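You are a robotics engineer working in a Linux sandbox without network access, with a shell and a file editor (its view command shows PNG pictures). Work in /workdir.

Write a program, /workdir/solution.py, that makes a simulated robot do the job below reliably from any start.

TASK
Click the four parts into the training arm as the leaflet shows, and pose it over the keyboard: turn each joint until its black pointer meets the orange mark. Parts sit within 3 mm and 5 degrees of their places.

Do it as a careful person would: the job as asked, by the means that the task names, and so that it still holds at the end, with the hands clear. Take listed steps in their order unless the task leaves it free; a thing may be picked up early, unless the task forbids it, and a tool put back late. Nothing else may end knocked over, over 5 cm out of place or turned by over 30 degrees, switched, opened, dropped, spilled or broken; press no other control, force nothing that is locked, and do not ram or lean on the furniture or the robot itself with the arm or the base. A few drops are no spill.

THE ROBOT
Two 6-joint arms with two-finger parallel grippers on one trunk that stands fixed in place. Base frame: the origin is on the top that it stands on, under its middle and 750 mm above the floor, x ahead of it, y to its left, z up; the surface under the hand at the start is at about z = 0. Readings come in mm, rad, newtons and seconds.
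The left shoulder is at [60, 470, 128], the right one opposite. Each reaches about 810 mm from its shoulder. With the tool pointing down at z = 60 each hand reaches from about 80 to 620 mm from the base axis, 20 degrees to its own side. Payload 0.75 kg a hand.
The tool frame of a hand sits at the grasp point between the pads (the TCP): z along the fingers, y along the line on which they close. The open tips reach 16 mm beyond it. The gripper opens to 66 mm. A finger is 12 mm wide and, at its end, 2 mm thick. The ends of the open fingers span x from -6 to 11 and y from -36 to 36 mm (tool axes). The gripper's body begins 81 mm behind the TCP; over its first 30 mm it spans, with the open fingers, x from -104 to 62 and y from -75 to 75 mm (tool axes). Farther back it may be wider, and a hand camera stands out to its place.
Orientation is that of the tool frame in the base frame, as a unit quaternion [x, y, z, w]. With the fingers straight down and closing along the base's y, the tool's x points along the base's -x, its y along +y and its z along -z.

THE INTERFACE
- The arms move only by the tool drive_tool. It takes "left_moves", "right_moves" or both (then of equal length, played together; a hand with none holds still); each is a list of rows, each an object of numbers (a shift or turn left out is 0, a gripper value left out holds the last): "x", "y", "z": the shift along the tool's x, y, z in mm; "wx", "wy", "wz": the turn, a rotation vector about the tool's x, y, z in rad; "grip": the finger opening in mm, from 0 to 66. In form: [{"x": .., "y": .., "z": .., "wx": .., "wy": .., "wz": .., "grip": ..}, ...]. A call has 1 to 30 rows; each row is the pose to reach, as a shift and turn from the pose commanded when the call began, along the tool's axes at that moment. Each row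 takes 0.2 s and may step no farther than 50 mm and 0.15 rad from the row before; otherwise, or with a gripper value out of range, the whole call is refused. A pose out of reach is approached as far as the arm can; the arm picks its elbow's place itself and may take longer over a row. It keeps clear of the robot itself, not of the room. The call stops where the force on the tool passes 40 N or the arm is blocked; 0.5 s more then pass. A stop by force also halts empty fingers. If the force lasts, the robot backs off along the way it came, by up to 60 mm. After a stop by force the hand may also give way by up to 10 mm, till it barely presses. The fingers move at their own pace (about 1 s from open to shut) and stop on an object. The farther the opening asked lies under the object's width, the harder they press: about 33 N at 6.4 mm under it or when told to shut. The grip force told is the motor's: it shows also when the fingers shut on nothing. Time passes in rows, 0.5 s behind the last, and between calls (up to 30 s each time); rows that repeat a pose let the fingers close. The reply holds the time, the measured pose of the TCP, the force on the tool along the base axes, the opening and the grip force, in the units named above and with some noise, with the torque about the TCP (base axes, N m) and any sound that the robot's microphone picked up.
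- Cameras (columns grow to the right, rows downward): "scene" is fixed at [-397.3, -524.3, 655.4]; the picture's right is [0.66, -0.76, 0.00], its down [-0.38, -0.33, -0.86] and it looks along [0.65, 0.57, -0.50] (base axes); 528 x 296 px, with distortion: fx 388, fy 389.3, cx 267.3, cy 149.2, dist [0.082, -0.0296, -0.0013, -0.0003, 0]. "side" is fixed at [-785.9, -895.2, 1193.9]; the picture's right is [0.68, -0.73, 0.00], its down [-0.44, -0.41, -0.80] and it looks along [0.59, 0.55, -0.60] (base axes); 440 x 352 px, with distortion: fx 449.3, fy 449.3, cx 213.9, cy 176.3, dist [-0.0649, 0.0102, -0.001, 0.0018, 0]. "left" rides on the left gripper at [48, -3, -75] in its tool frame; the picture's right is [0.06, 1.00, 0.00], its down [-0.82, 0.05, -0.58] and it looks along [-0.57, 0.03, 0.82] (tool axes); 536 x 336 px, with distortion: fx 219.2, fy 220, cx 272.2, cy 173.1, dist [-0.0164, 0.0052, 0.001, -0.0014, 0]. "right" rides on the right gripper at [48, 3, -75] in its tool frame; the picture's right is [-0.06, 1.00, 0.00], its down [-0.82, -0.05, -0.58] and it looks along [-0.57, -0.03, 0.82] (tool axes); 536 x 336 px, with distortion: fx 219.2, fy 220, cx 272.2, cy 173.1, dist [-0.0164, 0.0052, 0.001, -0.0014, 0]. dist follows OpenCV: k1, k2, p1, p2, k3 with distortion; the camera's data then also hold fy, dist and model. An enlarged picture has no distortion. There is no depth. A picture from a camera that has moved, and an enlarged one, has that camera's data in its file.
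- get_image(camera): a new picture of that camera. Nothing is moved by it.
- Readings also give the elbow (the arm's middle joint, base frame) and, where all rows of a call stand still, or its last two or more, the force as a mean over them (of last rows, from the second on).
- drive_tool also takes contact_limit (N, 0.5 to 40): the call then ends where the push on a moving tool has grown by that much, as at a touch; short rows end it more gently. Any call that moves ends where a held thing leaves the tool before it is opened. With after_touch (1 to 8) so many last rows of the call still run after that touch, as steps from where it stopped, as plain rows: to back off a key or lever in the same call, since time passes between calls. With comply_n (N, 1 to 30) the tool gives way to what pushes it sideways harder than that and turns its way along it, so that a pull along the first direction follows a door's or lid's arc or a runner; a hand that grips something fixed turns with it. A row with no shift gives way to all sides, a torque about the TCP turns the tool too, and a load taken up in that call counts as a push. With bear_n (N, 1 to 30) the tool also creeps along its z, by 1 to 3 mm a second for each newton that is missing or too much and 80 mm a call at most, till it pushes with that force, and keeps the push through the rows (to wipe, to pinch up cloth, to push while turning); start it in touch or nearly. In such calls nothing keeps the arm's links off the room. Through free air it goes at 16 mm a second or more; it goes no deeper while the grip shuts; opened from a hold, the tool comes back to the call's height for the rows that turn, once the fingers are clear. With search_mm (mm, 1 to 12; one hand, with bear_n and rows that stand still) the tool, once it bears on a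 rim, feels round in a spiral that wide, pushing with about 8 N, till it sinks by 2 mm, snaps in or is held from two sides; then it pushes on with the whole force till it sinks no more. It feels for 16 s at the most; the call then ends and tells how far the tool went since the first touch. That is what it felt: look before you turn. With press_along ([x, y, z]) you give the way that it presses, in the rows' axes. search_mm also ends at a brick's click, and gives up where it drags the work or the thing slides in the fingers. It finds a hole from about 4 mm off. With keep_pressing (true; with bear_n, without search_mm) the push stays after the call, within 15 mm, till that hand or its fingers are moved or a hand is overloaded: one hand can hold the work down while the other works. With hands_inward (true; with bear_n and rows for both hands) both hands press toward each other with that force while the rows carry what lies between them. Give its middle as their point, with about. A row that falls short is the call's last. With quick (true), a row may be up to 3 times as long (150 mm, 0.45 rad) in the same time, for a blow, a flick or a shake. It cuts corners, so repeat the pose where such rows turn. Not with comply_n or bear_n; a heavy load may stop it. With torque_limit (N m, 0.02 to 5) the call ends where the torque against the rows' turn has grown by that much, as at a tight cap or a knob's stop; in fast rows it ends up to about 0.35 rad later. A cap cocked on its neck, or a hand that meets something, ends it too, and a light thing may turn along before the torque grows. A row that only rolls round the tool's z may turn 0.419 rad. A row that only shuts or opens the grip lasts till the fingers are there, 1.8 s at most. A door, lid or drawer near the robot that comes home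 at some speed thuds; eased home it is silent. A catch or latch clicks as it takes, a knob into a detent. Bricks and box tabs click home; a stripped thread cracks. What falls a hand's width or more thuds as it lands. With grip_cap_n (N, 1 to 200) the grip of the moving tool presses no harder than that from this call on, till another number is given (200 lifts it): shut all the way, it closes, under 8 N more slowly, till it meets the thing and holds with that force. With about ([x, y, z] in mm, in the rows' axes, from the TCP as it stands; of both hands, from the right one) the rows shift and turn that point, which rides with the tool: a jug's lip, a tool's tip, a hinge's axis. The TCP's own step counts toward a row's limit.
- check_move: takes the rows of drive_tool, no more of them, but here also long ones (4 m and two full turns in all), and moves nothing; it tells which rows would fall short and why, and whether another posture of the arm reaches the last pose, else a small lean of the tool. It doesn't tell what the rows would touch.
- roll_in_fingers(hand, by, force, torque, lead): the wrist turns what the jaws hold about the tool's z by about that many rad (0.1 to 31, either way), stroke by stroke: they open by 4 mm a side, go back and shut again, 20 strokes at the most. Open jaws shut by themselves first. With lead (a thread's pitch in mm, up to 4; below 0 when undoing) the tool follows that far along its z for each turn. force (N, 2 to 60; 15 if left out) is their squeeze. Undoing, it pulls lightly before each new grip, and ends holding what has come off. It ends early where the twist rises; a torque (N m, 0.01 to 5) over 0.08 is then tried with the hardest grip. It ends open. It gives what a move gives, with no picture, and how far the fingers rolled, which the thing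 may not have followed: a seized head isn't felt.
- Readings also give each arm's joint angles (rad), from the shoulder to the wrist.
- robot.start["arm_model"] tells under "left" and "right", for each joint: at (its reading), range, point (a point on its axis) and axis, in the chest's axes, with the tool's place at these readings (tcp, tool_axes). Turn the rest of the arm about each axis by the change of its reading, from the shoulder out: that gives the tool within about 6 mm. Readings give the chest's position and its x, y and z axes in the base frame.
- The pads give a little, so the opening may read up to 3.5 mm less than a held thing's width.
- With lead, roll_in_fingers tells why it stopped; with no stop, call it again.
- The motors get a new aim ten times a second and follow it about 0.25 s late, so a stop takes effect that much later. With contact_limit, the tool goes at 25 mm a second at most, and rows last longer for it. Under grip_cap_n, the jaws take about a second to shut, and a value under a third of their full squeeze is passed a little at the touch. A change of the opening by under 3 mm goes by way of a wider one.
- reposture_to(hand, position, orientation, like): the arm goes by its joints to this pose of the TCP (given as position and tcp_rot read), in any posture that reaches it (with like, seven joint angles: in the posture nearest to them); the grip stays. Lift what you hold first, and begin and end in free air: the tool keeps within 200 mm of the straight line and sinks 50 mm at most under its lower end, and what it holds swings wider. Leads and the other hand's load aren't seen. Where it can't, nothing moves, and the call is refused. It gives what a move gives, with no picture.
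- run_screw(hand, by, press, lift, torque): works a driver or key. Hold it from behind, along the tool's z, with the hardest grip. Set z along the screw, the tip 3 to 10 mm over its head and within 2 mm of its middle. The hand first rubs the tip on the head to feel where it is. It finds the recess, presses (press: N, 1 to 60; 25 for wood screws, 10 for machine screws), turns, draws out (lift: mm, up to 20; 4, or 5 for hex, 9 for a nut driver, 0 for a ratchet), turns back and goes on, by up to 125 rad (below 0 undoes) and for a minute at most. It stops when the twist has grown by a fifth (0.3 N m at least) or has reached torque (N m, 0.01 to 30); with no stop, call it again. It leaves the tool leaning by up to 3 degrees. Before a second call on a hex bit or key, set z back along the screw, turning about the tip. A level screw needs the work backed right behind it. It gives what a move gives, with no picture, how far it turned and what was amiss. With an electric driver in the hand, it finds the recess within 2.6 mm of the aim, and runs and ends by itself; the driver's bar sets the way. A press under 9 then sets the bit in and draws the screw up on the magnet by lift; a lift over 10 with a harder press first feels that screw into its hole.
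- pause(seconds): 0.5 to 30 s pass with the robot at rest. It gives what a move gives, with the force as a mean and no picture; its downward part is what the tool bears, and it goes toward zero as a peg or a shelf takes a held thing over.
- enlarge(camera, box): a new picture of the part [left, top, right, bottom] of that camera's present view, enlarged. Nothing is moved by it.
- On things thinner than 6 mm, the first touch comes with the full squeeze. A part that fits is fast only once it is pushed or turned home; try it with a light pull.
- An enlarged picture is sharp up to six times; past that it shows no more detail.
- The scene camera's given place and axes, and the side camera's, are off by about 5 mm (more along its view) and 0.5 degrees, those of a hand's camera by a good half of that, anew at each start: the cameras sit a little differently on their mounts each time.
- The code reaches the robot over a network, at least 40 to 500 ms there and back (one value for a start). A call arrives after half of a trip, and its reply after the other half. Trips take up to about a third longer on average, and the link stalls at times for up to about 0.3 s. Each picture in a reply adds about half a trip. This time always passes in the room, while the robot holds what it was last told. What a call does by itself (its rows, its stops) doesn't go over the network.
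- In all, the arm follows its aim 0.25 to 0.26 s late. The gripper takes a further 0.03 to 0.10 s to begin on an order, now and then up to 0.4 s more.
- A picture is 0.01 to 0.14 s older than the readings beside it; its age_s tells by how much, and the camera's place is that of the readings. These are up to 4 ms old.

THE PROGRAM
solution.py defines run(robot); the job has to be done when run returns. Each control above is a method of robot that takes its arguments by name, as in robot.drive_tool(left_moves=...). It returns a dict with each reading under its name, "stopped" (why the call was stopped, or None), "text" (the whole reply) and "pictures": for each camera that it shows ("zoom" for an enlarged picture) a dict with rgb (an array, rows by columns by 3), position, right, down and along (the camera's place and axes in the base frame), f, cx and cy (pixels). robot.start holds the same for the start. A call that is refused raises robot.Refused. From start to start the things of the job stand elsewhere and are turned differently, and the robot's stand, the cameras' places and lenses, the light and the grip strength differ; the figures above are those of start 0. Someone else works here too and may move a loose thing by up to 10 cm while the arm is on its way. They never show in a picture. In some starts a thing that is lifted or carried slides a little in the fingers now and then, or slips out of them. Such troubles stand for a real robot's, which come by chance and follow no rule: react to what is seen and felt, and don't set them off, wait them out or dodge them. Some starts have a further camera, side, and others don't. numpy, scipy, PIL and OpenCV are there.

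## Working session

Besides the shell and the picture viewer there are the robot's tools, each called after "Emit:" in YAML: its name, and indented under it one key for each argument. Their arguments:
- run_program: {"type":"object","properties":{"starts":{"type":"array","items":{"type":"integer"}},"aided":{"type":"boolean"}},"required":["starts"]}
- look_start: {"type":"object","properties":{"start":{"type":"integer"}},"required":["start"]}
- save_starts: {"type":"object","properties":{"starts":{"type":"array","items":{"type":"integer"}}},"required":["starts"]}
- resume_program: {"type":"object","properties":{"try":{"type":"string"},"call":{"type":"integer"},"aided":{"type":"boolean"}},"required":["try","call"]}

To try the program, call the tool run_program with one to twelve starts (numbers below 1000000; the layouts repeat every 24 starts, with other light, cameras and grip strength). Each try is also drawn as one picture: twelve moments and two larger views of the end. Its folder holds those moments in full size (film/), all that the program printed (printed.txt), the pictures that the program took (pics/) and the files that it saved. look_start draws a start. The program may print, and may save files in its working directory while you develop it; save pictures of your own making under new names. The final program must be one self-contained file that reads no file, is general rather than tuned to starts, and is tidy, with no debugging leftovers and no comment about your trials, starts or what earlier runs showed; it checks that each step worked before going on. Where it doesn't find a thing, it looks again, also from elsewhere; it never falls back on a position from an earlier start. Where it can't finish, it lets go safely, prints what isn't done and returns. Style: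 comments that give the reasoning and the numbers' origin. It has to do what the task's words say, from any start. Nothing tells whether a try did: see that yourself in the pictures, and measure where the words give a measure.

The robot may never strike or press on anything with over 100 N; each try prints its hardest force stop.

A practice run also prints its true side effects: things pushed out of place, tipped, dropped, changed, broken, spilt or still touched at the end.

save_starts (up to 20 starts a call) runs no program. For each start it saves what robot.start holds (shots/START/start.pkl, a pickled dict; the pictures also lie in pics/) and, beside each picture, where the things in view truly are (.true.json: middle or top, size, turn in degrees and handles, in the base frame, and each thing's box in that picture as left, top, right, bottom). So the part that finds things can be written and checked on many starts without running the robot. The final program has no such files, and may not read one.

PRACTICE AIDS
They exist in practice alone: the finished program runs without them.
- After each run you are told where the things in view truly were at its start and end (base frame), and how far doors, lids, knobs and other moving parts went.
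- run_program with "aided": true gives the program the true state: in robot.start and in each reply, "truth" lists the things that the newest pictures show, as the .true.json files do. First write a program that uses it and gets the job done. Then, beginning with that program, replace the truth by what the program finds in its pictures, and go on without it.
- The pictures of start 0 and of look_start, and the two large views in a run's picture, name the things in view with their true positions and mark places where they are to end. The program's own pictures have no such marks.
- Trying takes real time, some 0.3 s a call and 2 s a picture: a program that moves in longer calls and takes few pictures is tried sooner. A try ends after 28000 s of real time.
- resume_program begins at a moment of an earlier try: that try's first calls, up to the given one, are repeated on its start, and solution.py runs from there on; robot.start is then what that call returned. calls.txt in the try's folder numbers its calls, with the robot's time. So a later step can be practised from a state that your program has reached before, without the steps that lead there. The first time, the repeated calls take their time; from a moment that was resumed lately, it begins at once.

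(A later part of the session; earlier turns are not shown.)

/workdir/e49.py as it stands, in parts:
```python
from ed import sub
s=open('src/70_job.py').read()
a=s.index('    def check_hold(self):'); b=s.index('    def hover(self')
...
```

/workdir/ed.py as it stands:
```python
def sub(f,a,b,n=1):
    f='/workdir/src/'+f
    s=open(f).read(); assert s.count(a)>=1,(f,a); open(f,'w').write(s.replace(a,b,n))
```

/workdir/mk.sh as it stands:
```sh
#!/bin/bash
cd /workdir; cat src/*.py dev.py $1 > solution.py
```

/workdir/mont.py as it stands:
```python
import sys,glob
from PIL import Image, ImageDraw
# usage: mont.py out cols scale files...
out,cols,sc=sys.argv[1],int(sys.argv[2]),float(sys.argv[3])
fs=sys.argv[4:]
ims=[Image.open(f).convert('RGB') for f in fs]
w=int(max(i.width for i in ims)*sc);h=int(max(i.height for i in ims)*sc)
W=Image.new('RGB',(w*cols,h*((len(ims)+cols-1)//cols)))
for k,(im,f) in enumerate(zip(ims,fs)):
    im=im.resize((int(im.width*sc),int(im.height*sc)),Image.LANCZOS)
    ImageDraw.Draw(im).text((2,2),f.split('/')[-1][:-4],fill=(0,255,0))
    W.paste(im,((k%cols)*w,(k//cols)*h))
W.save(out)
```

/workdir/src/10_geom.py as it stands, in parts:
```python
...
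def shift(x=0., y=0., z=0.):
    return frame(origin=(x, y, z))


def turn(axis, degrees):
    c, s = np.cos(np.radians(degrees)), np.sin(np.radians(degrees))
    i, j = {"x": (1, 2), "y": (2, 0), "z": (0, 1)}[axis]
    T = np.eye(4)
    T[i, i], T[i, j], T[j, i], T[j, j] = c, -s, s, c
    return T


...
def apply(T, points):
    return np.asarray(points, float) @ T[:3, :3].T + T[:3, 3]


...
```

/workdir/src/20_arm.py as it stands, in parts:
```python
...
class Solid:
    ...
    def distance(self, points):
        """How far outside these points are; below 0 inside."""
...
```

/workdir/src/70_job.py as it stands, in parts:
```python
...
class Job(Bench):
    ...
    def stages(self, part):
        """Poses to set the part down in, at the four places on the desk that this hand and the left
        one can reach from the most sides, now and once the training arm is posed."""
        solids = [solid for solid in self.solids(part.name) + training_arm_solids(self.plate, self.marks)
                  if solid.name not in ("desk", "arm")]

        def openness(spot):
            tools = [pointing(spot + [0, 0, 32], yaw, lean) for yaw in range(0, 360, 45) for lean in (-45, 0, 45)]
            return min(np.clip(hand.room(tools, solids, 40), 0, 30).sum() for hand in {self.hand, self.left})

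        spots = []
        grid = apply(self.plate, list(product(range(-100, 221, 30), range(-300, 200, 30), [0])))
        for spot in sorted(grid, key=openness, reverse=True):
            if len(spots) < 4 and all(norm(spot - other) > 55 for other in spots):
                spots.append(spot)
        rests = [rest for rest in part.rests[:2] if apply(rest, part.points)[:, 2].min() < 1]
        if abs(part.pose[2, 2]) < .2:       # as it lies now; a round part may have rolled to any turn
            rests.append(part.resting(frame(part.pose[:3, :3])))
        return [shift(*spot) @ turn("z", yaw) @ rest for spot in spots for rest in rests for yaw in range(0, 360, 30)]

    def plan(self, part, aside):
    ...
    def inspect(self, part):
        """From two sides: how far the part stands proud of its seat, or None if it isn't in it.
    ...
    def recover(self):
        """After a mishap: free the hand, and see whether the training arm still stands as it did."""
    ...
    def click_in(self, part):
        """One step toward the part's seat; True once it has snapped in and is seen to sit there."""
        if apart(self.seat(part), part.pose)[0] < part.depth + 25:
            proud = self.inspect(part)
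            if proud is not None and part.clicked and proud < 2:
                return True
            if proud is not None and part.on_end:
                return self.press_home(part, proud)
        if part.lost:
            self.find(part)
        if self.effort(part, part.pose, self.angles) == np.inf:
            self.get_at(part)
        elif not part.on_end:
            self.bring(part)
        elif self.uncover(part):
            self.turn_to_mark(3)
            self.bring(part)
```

```bash
cd /workdir && cat src/25_vision.py; cat q18.py oj.py
```

```text
# ---------------------------------------------------------------------------------------------
# Seeing. A thing is a list of convex shapes; its pose is found by laying their outlines on the
# edges in one picture or several.
# ---------------------------------------------------------------------------------------------

def ramp(value, zero, one):
    return np.clip((value - zero) / (one - zero), 0, 1)


def likeness(rgb, colour):
    """How much pixels look like a colour of the kit, 0 to 1. Log ratios of the channels stay the
    same in light and shade: (red, blue) against green is about (.35, -.2) for the desk, (1.5, 0)
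    for red, (.7, -1) for orange, (.2, -1.4) for yellow, (-.8, -.7) for green, (.4, .65) for purple."""
    log = np.log(rgb + 10.)
    red, blue = log[..., 0] - log[..., 1], log[..., 2] - log[..., 1]
    if colour == "bright":
        return ramp(log[..., 2], 2.3, 5.6)
    if colour == "any":
        return np.ones_like(red)
    if colour == "red":
        return ramp(red, .75, 1.1)
    if colour == "orange":
        return ramp(red, .4, .55) * ramp(blue, -.45, -.7)
    if colour == "yellow":
        return ramp(blue, -.65, -.95) * ramp(red, .55, .42)
    if colour == "yellowish":       # a thin line of yellow, blurred with what lies round it
        return ramp(-blue - np.abs(red), .2, .45)
    if colour == "green":
        return ramp(red, -.2, -.45) * ramp(blue, -.1, -.25)
    if colour == "purple":
        return ramp(blue, .12, .35) * ramp(red, -.05, .1)
    plain = ramp(red, .3, .15) * ramp(red, -.3, -.15) * ramp(blue, .3, .15) * ramp(blue, -.7, -.45)
    if colour == "white":
        return plain * ramp(rgb[..., 1], 40, 255)
    if colour == "black":
        return .5 * plain * ramp(rgb[..., 1], 170, 10) + .5 * ramp(log[..., 0], 5.2, 3.)
    return plain


def block(low, high, bevel=0.):
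    """The corners of a box, with rounded edges if there is a bevel."""
    corners = np.array(np.meshgrid(*zip(np.add(low, bevel), np.subtract(high, bevel)))).reshape(3, -1).T
    if not bevel:
        return corners
    outward = np.array(np.meshgrid((0, 1), (0, 1), (0, 1))).reshape(3, -1).T[1:]
    outward = outward / norm(outward, axis=1, keepdims=True)
    return np.vstack([c + bevel * outward * np.sign(c - corners.mean(axis=0)) for c in corners])


def lathe(*rings):
    """Points of a round body about z, from pairs of radius and height."""
    a = np.linspace(0, 2 * np.pi, 36, endpoint=False)
    return np.vstack([np.c_[r * np.cos(a), r * np.sin(a), np.full(36, z)] for r, z in rings])


class Shape:
    """The hull of some points. Its outline is sought where it has a colour: that colour lies
    inside the outline, or round it for a `hole`. A flat shape hides nothing."""

    def __init__(self, points, colour=None, hole=False):
        self.points, self.colour, self.hole = np.array(points, float), colour, hole
        self.planes = None
        if np.linalg.matrix_rank(self.points - self.points[0], 1e-3) == 3:
            self.planes = np.unique(ConvexHull(self.points).equations.round(5), axis=0)

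    def hides(self, eye, points):
        if self.planes is None:
            return np.zeros(len(points), bool)
        outside = points @ self.planes[:, :3].T + self.planes[:, 3] + .25   # what lies on it shows
        rate = (eye - points) @ self.planes[:, :3].T + 1e-9
        cross = -outside / rate
        return np.where(rate < 0, cross, 0).max(axis=1) < np.where(rate > 0, cross, 1).min(axis=1)


def facing_shapes(shapes, pose):
    """All but the labels on the far side of the body (the first shape); the pose is in the camera's frame."""
    return [shape for shape in shapes if shape.planes is not None
            or not shapes[0].hides(inv(pose)[:3, 3], shape.points.mean(axis=0, keepdims=True))[0]]


class Picture:
    """An enlarged picture of a hand's camera, with the readings that belong to it."""

    def __init__(self, shot, hand):
        self.rgb = cv2.GaussianBlur(np.float32(shot["rgb"] * hand.gains), (0, 0), .7)
        self.f, self.centre = shot["f"], np.array([shot["cx"], shot["cy"]])
        self.size = np.array(self.rgb.shape[1::-1])
        self.hand, self.readings, self.opening = hand, hand.joints - hand.offsets, hand.opening
        self.riders = [(finger_shapes(hand.opening), np.eye(4))]        # in tool axes
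        if hand.part:
            self.riders.append((unsought(hand.part.shapes), hand.hold))

    @property
    def camera(self):
        return forward(self.readings + self.hand.offsets, self.hand.shoulder)[0][0] @ self.hand.mount

    def facing(self, things):
        """Things (pairs of shapes and pose) in the camera's frame, and what rides on the hand."""
        return [(shapes, back @ pose) for group, back in ((things, inv(self.camera)), (self.riders, inv(self.hand.mount)))
                for shapes, pose in group]

    def project(self, points):
        """Pixels of points in the camera's frame."""
        return self.centre + self.f * points[..., :2] / np.maximum(points[..., 2:], 1)

    def shows(self, pixels, border=4):
        return np.all((pixels > border) & (pixels < self.size - 1 - border), axis=-1)

    def sample(self, pixels):
        """Colours at a table of pixels."""
        u, v = np.float32(pixels).transpose(2, 0, 1)
        return cv2.remap(self.rgb, u, v, cv2.INTER_LINEAR, borderMode=cv2.BORDER_REPLICATE)

    def outline(self, shape, pose, step=4.):
        """Points along a shape's outline, in its own frame, and the way out in the picture."""
        seen = apply(pose, shape.points)
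        if seen[:, 2].min() < 5:
            return np.zeros((0, 3)), np.zeros((0, 2))
        pixels = self.project(seen)
        a = cv2.convexHull(np.float32(pixels), returnPoints=False).ravel()
        b = np.roll(a, -1)
        side = pixels[b] - pixels[a]
        length = norm(side, axis=1) + 1e-9
        ends = np.cumsum(length)
        edge_on = cv2.contourArea(np.float32(pixels[a])) < 2 * ends[-1]     # under 4 pixels wide
        way = np.arange(step / 2, 0 if edge_on else ends[-1], step)
        k = np.searchsorted(ends, way)
        back = ((ends[k] - way) / length[k])[:, None]
        out = side[k, ::-1] * [1, -1] / length[k, None]
        return back * shape.points[a[k]] + (1 - back) * shape.points[b[k]], -out if shape.hole else out

    def colour_at(self, points, colour, hiding=()):
        """How much points of the room look like a colour, and which of them show."""
        seen = apply(inv(self.camera), points).reshape(-1, 3)
        shown = self.visible(seen, self.facing(hiding))
        u, v = np.int32(np.round(self.project(seen[shown]))).T
        like = np.zeros(len(seen))
        like[shown] = likeness(self.rgb[v, u], colour)
        return like.reshape(np.shape(points)[:-1]), shown.reshape(np.shape(points)[:-1])

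    def visible(self, points, things, but=None):
        """Which points (camera's frame) show, among things given as pairs of shapes and pose."""
        shown = self.shows(self.project(points))
        for shapes, pose in things:
            back = inv(pose)
            for shape in shapes:
                if shape is not but and shown.any():
                    shown[shown] = ~shape.hides(back[:3, 3], apply(back, points[shown]))
        return shown

    def edges(self, pixels, out, colour, reach):
        """For each pixel, how far along `out` the colour ends, and how clear that edge is."""
        steps = np.arange(-reach - 4, reach + 4.1, .5)
        rgb = self.sample(pixels[:, None] + steps[:, None] * out[:, None])
        like, root = likeness(rgb, colour), np.sqrt(rgb)
        slope = norm(root[:, 6:-10] - root[:, 10:-6], axis=2)
        change = .3 if colour == "any" else np.maximum(like[:, 3:-13] - like[:, 13:-3], 0)
        score = np.sqrt(change) * slope / (slope + 1.5)
        rows = np.arange(len(pixels))[:, None]
        best = np.argmax(score * np.exp(-.3 * (steps[8:-8] / reach) ** 2), axis=1)[:, None]
        # The edge lies where the two colours are mixed half and half.
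        near = rgb[rows, best + np.arange(2, 15)]
        jump = near[:, :2].mean(axis=1) - near[:, -2:].mean(axis=1)
        fall = np.maximum(np.einsum("nsc,nc->ns", near[:, :-1] - near[:, 1:], jump), 0) ** 2 + 1e-9
        fine = fall @ np.arange(-2.75, 2.8, .5) / fall.sum(axis=1)
        return steps[8 + best[:, 0]] + fine, ramp(score[rows, best][:, 0], .05, .3)


def fit(scene, start, spread, reaches=(12, 6, 3, 2), centre=None):
    """The numbers for which scene(numbers), a list of pictures with their things (shapes, and pose
    in the camera's frame), matches best. `spread` says how far they may lie from `centre` (the
    start, if there is none). Gives the numbers and the share of the outlines that was found."""
    x, spread = np.array(start, float), np.array(spread, float)
    centre = x.copy() if centre is None else np.array(centre, float)
    share = 0.
    for reach in reaches:
        found = []
        for i, (picture, things) in enumerate(scene(x)):
            for j, (shapes, pose) in enumerate(things):
                for shape in (shape for shape in facing_shapes(shapes, pose) if shape.colour):
                    points, out = picture.outline(shape, pose)
                    shown = picture.visible(apply(pose, points), things, shape)
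                    if shown.any():
                        points, out = points[shown], out[shown]
                        pixels = picture.project(apply(pose, points))
                        way, clear = picture.edges(pixels, out, shape.colour, reach)
                        found.append((i, j, points, out, pixels + way[:, None] * out, clear))
        if not found:
            return x, 0.

        def misses(x):
            views = scene(x)
            return np.concatenate([np.sum((views[i][0].project(apply(views[i][1][j][1], points)) - edge) * out, axis=1)
                                   for i, j, points, out, edge, _ in found])

        clear = np.concatenate([f[-1] for f in found])
        miss, scale = misses(x), max(reach / 4, .6)
        slopes = np.array([misses(x + d) - miss for d in np.diag(spread * 1e-3)]).T * 1e3
        step = np.zeros(len(x))
        for sweep in range(6):
            # Neighbouring edge points err together, so ten of them count as one of half a pixel.
            weight = clear / (1 + ((miss + slopes @ step) / (scale * (1 + 4 * .4 ** sweep))) ** 2) / (7 * scale ** 2)
            step = -np.linalg.solve(slopes.T * weight @ slopes + np.eye(len(x)),
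                                    slopes.T @ (weight * miss) + (x - centre) / spread)
        x = x + step * spread
        share = np.mean(clear * (np.abs(misses(x)) < 1.5))
    return x, share


def best_fit(fits):
    """Of pairs of a pose and the share of its outline that was found, the best."""
    return max(fits, key=lambda pair: pair[1])


def unsought(shapes):
    """The same shapes, only to hide others."""
    shapes = [copy(shape) for shape in shapes]
    for shape in shapes:
        shape.colour = None
    return shapes


CELL = 3.       # mm, of the maps of the desk


def desk_map(pictures, hiding, height, measure):
    """A level over the desk as the pictures show it: the cells' places, the mean of measure(rgb)
    over the pictures in which no `hiding` thing (shapes and pose) is in the way, and their number."""
    cells = np.stack(np.meshgrid(np.arange(-90, 640, CELL), np.arange(-330, 560, CELL), height, indexing="ij"),
                     axis=-1)[:, :, 0]
    total, count = np.zeros((2,) + cells.shape[:2], np.float32)
    for picture in pictures:
        seen = apply(inv(picture.camera), cells)
        shown = picture.visible(seen.reshape(-1, 3), picture.facing(hiding)).reshape(count.shape)
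        if shown.any():
            total[shown] += measure(picture.sample(picture.project(seen))[shown])
            count += shown
    return cells, total / np.maximum(count, 1), count


def find_slab(cells, evidence, half, yaws):
    """Where a rectangle lies on a map of evidence for (above 0) and against it: pose and merit."""
    steps = np.arange(-60, 61) * CELL
    around = np.stack(np.meshgrid(steps, steps, 0, indexing="ij"), axis=-1)[:, :, 0]
    best = None, -np.inf
    for yaw in yaws:
        beyond = (np.abs(apply(turn("z", -yaw), around)[..., :2]) - half).max(axis=-1)
        stencil = np.float32(beyond < -3) - ((beyond > 3) & (beyond < 25))
        merit = cv2.filter2D(np.float32(evidence), -1, stencil, borderType=cv2.BORDER_CONSTANT)
        merit /= np.abs(stencil).sum()
        if merit.max() > best[1]:
            best = shift(*cells.reshape(-1, 3)[merit.argmax(), :2]) @ turn("z", yaw), merit.max()
    return best


def stencils(picture, shapes, pose, scale):
    """How a thing would show (pose in the camera's frame) in the picture scaled down: a mask for
    each colour, one for the thing with a rim round it, and where their corner lies."""
    eye, shapes = inv(pose)[:3, 3], facing_shapes(shapes, pose)
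    outlines = [picture.project(apply(pose, shape.points)) * scale for shape in shapes]
    corner = np.floor(np.vstack(outlines).min(axis=0)) - 7
    canvas = np.zeros(np.int32(np.vstack(outlines).max(axis=0) - corner + 8)[::-1], np.uint8)
    middles = [shape.points.mean(axis=0) for shape in shapes]
    for k in sorted(range(len(shapes)), key=lambda k: (shapes[k].planes is None, -norm(middles[k] - eye))):
        cv2.fillConvexPoly(canvas, cv2.convexHull(np.int32((outlines[k] - corner) * 8)), k + 1, shift=3)
    masks = {colour: np.float32(np.isin(canvas, [k + 1 for k, s in enumerate(shapes) if s.colour == colour]))
             for colour in {shape.colour for shape in shapes} - {None, "any"}}
    return masks, cv2.dilate(canvas, np.ones((11, 11))) > 0, corner


def match(pictures, shapes, poses, middle, shifts):
    """Of these poses, each with any of these shifts, the one whose colours the pictures bear out
    best. The bright colours count threefold: shadows and other things are black too."""
    merit = np.zeros((len(poses), len(shifts)))
    for picture in pictures:
        back = inv(picture.camera)
        scale = min(1., apply(back @ poses[0], middle)[2] / picture.f)     # a pixel to the mm
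        rgb = cv2.resize(picture.rgb, None, fx=scale, fy=scale, interpolation=cv2.INTER_AREA)
        likes = {shape.colour: np.float32(likeness(rgb, shape.colour)) for shape in shapes}
        for k, pose in enumerate(poses):
            masks, window, corner = stencils(picture, shapes, back @ pose, scale)
            at = picture.project(apply(back, apply(pose, middle) + np.r_[[[0, 0, 0]], shifts])) * scale
            u, v = np.int32(np.round(at[1:] - at[0] + corner)).T + np.array(window.shape[::-1])[:, None] // 2
            inside = (u >= 0) & (u < rgb.shape[1]) & (v >= 0) & (v < rgb.shape[0])
            for colour, mask in masks.items():
                stencil = np.float32((mask - mask[window].mean()) * window)
                answer = cv2.filter2D(likes[colour], -1, stencil / (norm(stencil) + 1e-6))[v[inside], u[inside]]
                merit[k, inside] += answer * np.abs(answer) * (1 if colour == "black" else 3)
    k, j = np.unravel_index(merit.argmax(), merit.shape)
    return shift(*shifts[j]) @ poses[k]
from oj import *
import time
rng=np.random.default_rng(int(sys.argv[2]))
run=sys.argv[1]
st=max(int(re.findall(r'state(\d+)',f)[0]) for f in glob.glob('runs/%s/state*.pkl'%run))
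b=job(run,st); p=b.parts[3]; p.seated=False; p.lost=False
p.pose=b.rack@shift(100,0,19); print('in tube',b.plan(p,False)[0],len(p.grasps))
for i in range(16):
    while True:
        xy=rng.uniform((60,-200),(250,200)); p.pose=b.plate@shift(*xy)@turn('z',rng.uniform(0,360))@p.rests[1]
        if min(s.distance(apply(p.pose,p.skin)).min() for s in b.solids('stylus') if s.name!='desk')>0: break
    t=time.time(); out=[np.round(xy),'eff %.1f'%b.effort(p,p.pose,b.angles)]
    if b.effort(p,p.pose,b.angles)<np.inf:
      for r in range(4):
        try: k,s=b.plan(p,False)
        except Stuck: out.append('STUCK'); p.lost=False; break
        out.append('k%d lean %.0f'%(k,lean_of(p.pose@p.grasps[k])))
        if s is None:
            sp=p.turns[np.argmin(b.seat_costs(p)[:,k])]; T=b.seat(p)@sp@p.grasps[k]; out.append('seat lean %.0f cost %.1f'%(lean_of(T),b.seat_costs(p)[:,k].min())); break
        p.pose=shift(*rng.normal(size=2)*2)@s@turn('y',rng.normal()*.5)@turn('x',rng.normal()*2); out.append('-> %s'%np.round(apply(inv(b.plate)@s,p.middle)[:2]))
    print(*out,'%.0fs'%(time.time()-t))
"offline job from a checkpoint"
from vl import *
def job(run,call,at=None):
    run='/workdir/runs/'+run
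    d=ld(run+'/state%d.pkl'%call); p=ld(run+'/p001.pkl')
    b=Job.__new__(Job); b.parts=kit(); b.overview=[]; b.site=d['b']['plate']; b.__dict__.update(d['b'])
    for q,v in zip(b.parts,d['parts']): q.__dict__.update(v)
    h=b.hand=Hand.__new__(Hand); h.shoulder,h.offsets,h.mount=d['cal']; h.told_shoulder=p['told']; h.read=p['read']; h.opening=66; h.part=h.hold=None; h.rng=np.random.default_rng(0); h.foot=[Solid("foot", shift(60,470)@turn("x",90), (-r, 0, -r), (r, top, r), drum=True) for r, top in ((108, 88), (68, 198))]
    o=b.other=Hand.__new__(Hand); o.shoulder=o.told_shoulder=shift(60,-470,128); o.offsets=np.zeros(6); o.read=pointing((170,-400,300),0)
    b.left,b.right=h,o; h.spare=o.spare=0.; h.gains=o.gains=np.ones(3); o.part=o.hold=None; o.opening=66; o.mount=h.mount; o.rng=h.rng; o.foot=[Solid('foot', shift(60,-470)@turn('x',90), (-r, 0, -r), (r, top, r), drum=True) for r, top in ((108, 88), (68, 198))]
    return b
def pics(b,run,ns):
    P=[]; h=FH(b.hand.mount); h.told_shoulder=b.hand.told_shoulder
    for n in ns:
        d=ld('/workdir/runs/%s/p%03d.pkl'%(run,n)); h.shoulder,h.offsets,h.mount,h.opening=d['shoulder'],d['offsets'],d['mount'],d['opening']
        h.joints=inverse(d['read'],h.told_shoulder)[0]+h.offsets
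        p=Picture(d['shot'],h); p.raw=d['shot']['rgb']; p.hold=d['hold']; P.append(p)
    return P
import re,json
def surveyed(run,k=0):
    "bench as after the k-th survey, and the true places in the calibrated frame"
    L=open('/workdir/runs/%s/log.txt'%run).read(); num=lambda s:np.array(re.findall(r'-?\d+\.?\d*',s),float)
    g=re.search(r'get_bearings\(\).*None (\[.*?\]) y(\S+) t0.0 (\[.*?\])',L)
    n=int(re.findall(r'f\d+ survey .* (\d+)\]\n',L)[k]); r=re.findall(r'survey\(\).*None (\[.*?\]) y(\S+)',L)[k]
    p=ld('/workdir/runs/%s/p%03d.pkl'%(run,n))
    b=Job.__new__(Job); b.parts=kit(); b.plate=shift(*num(g[1]))@turn('z',float(g[2])); b.site=b.plate; b.set_angles(num(g[3])); b.rack=shift(*num(r[0]))@turn('z',float(r[1]))
    h=b.hand=Hand.__new__(Hand); h.shoulder,h.offsets,h.mount=p['shoulder'],p['offsets'],p['mount']; h.told_shoulder=p['told']; h.read=p['read']; h.opening=66; h.part=h.hold=None
    o=b.other=Hand.__new__(Hand); o.shoulder=o.told_shoulder=shift(60,-470,128); o.offsets=np.zeros(6); o.read=pointing((170,-400,300),0)
    b.overview=pics(b,run,range(n-5,n+1)); T={}
    for f in glob.glob('/workdir/shots/%d/pics/*.true.json'%{4:28}.get(int(run.split('start')[1])%24,int(run.split('start')[1])%24)):
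        for t in json.load(open(f))['things']: T[t['name']]=np.array(t['centre'])
    y0=min((160,210,260),key=lambda y:abs(y-b.plate[1,3]))
    return b,{k:apply(b.plate,v-[170,y0,0]) for k,v in T.items()}
```

```bash
cd /workdir && grep -n -B5 "^inspect(signal" runs/055_start2013/log.txt | cut -c1-170; F=$(grep -B4 "^inspect(signal" runs/055_start2013/log.txt | grep -o "f[0-9]* inspect" | tail -5 | awk '{print $1}'); echo $F; python3 mont.py v/a.png 1 1.3 $(for f in $F; do ls runs/055_start2013/${f}_*.jpg; done | head -3)
```

```text
232-   miss [-0.01, -0.11, -1.06]
233-release() c378-380 t808 -> None hand [467.6 282.1 197.1] y15.1 t177.9 g28.1
234-drop_in(signal, [0. 0. 0.] y180.0 t0.0) c348-380 t808 -> None hand [467.6 282.1 197.1] y15.1 t177.9 g28.1
235-  f142 see_end 0.83 [0.69, 0.32, 1.11, 0.08, 1.31, -0.03] [85, 86]
236-  f143 inspect 0.73 [-0.04, -0.37, -0.22, 0.66, -1.0, 0.02] [85, 86]
237:inspect(signal) c380-385 t818 -> -0.22 hand [434.8 283.8 230.6] y-179.4 t148.6 g66.1
--
241-   ** t854.6 heard: snap
242-press_home(signal, -0.22) c385-410 t856 -> None hand [469.5 281.5 208.1] y15.4 t179.9 g0.3
243-  f145 see_end 0.67 [0.35, 0.64, 0.46, 0.06, 2.16, -0.18] [88, 89]
244-  f146 inspect 0.51 [-0.18, -0.27, -1.14, 0.2, -1.13, 0.01] [88, 89]
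245-  f147 inspect 0.51 [1.85, -0.79, -1.02, -0.61, -11.76, 0.05] [88, 89]
246:inspect(signal) c410-414 t866 -> -1.49 hand [434.5 282.9 228.6] y-179.9 t149.1 g65.4
f143 f146 f147
```

View /workdir/v/a.png

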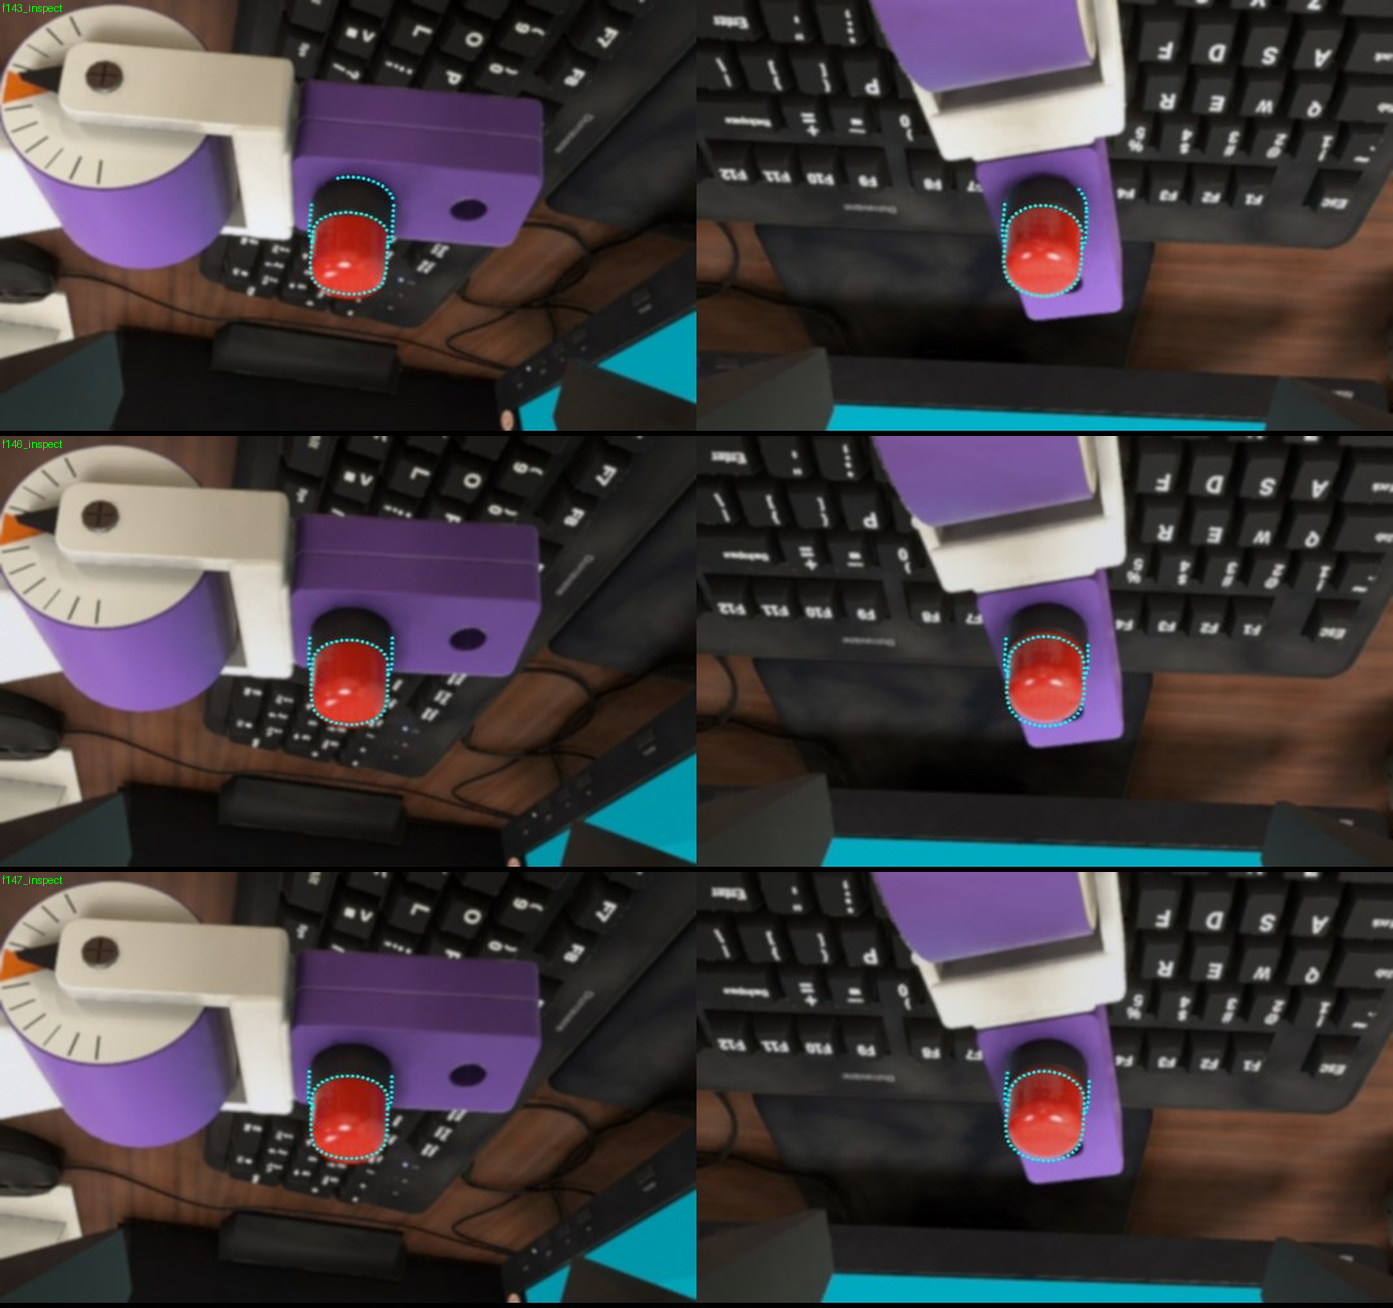

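```bash
cd /workdir && cat > e53.py <<'E'
from ed import sub
sub('70_job.py','''        return [shift(*spot) @ turn("z", yaw) @ rest for spot in spots for rest in rests for yaw in range(0, 360, 30)]
''','''        poses = [shift(*spot) @ turn("z", yaw) @ rest for spot in spots for rest in rests for yaw in range(0, 360, 30)]
        return [pose for pose in poses if min(solid.distance(apply(pose, part.points)).min() for solid in solids) > 8]
''')
sub('70_job.py','''            proud = self.inspect(part)
            if proud is not None and part.clicked''','''            proud = self.inspect(part)
            if proud is None and part.clicked:      # what has snapped in isn't pulled at without a second look
                self.recover()
                proud = self.inspect(part)
            if proud is not None and part.clicked''')
E
python3 e53.py && ./mk.sh && cat vl.py | head -20 && python3 q18.py 056_start2018 1
```

```text
"offline helpers for the vision code"
import glob,pickle,sys
from PIL import Image
exec(''.join(open(f).read() for f in sorted(glob.glob('/workdir/src/*.py'))))
np.set_printoptions(precision=2,suppress=True,linewidth=170)
def ld(f): return pickle.load(open(f,'rb'))
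NOM=frame(np.array([[0.06,1,0],[-0.82,0.05,-0.58],[-0.57,0.03,0.82]]).T,(48,-3,-75))
class FH:
    def __init__(s,mount,shoulder=(60,470,128.)): s.offsets=np.zeros(6); s.mount=mount.copy(); s.nominal=mount.copy(); s.shoulder=s.told_shoulder=shift(*shoulder); s.told_mount=mount.copy(); s.pictures=[]; s.part=None; s.gains=np.ones(3); s.spare=0
def pic(p,h):
    h.joints=inverse(p['read'],h.told_shoulder)[0]+h.offsets; h.opening=p['opening']
    P=Picture(p,h); P.opening=p['opening']; P.raw=p['rgb']; P.tag=p.get('tag'); P.truth=p.get('truth'); return P
def dataset(run):
    D=ld('/workdir/runs/%s/data.pkl'%run); s=D['start']
    M=D['mount']; u,_,vt=np.linalg.svd(M[:3,:3]); M[:3,:3]=u@vt
    h=FH(M,np.add(s['arm_model']['left']['point'][1],s['chest position']))
    return D,h,{p['tag']:pic(p,h) for p in D['data']}
def draw(P,things,sc=2,edges=0,crop=None):
    im=cv2.resize(P.raw,None,fx=sc,fy=sc,interpolation=cv2.INTER_CUBIC)
    for shapes,pose in things:
in tube 936 3456
[157. 180.] eff 1.0 k38 lean 1 -> [140. 150.] k1787 lean 51 seat lean 33 cost 2.7 32s
[203.  15.] eff 2.3 k24 lean 34 -> [ 50. 150.] k1787 lean 51 seat lean 33 cost 2.7 30s
[246. 185.] eff inf 0s
[178. 111.] eff inf 0s
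[222.  37.] eff inf 0s
[ 203. -141.] eff inf 0s
[190. 115.] eff 1.4 k1787 lean 51 seat lean 33 cost 2.7 15s
[222. 145.] eff 1.2 k37 lean 4 -> [ 50. 150.] k1787 lean 51 seat lean 33 cost 2.7 28s
[197. 134.] eff 1.2 k1787 lean 51 seat lean 33 cost 2.7 17s
[101.  56.] eff inf 0s
[107. 107.] eff 1.1 k1787 lean 51 seat lean 33 cost 2.7 19s
[ 218. -175.] eff 1.1 k38 lean 1 -> [140. 150.] k1787 lean 51 seat lean 33 cost 2.7 32s
[180. -48.] eff 1.1 k40 lean 6 -> [140. 150.] k1787 lean 51 seat lean 33 cost 2.7 30s
[ 97. 198.] eff 1.0 k38 lean 1 -> [140. 150.] k1787 lean 51 seat lean 33 cost 2.7 32s
[140.  66.] eff inf 0s
[171. 136.] eff 1.1 k39 lean 1 -> [ 50. 150.] k1785 lean 47 seat lean 38 cost 3.4 32s
```

```bash
cd /workdir && cat > e54.py <<'E'
from ed import sub
sub('70_job.py','''        return [pose for pose in poses if min(solid.distance(apply(pose, part.points)).min() for solid in solids) > 8]
''','''        gaps = [min(solid.distance(apply(pose, part.points)).min() for solid in solids) for pose in poses]
        return [pose for pose, gap in zip(poses, gaps) if gap >= min(8, max(gaps))]     # a stylus sticks far out
''')
E
python3 e54.py && ./mk.sh && python3 -c "import ast;ast.parse(open('solution.py').read())" && cp -r src src_059
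```

```text
(no output)
```

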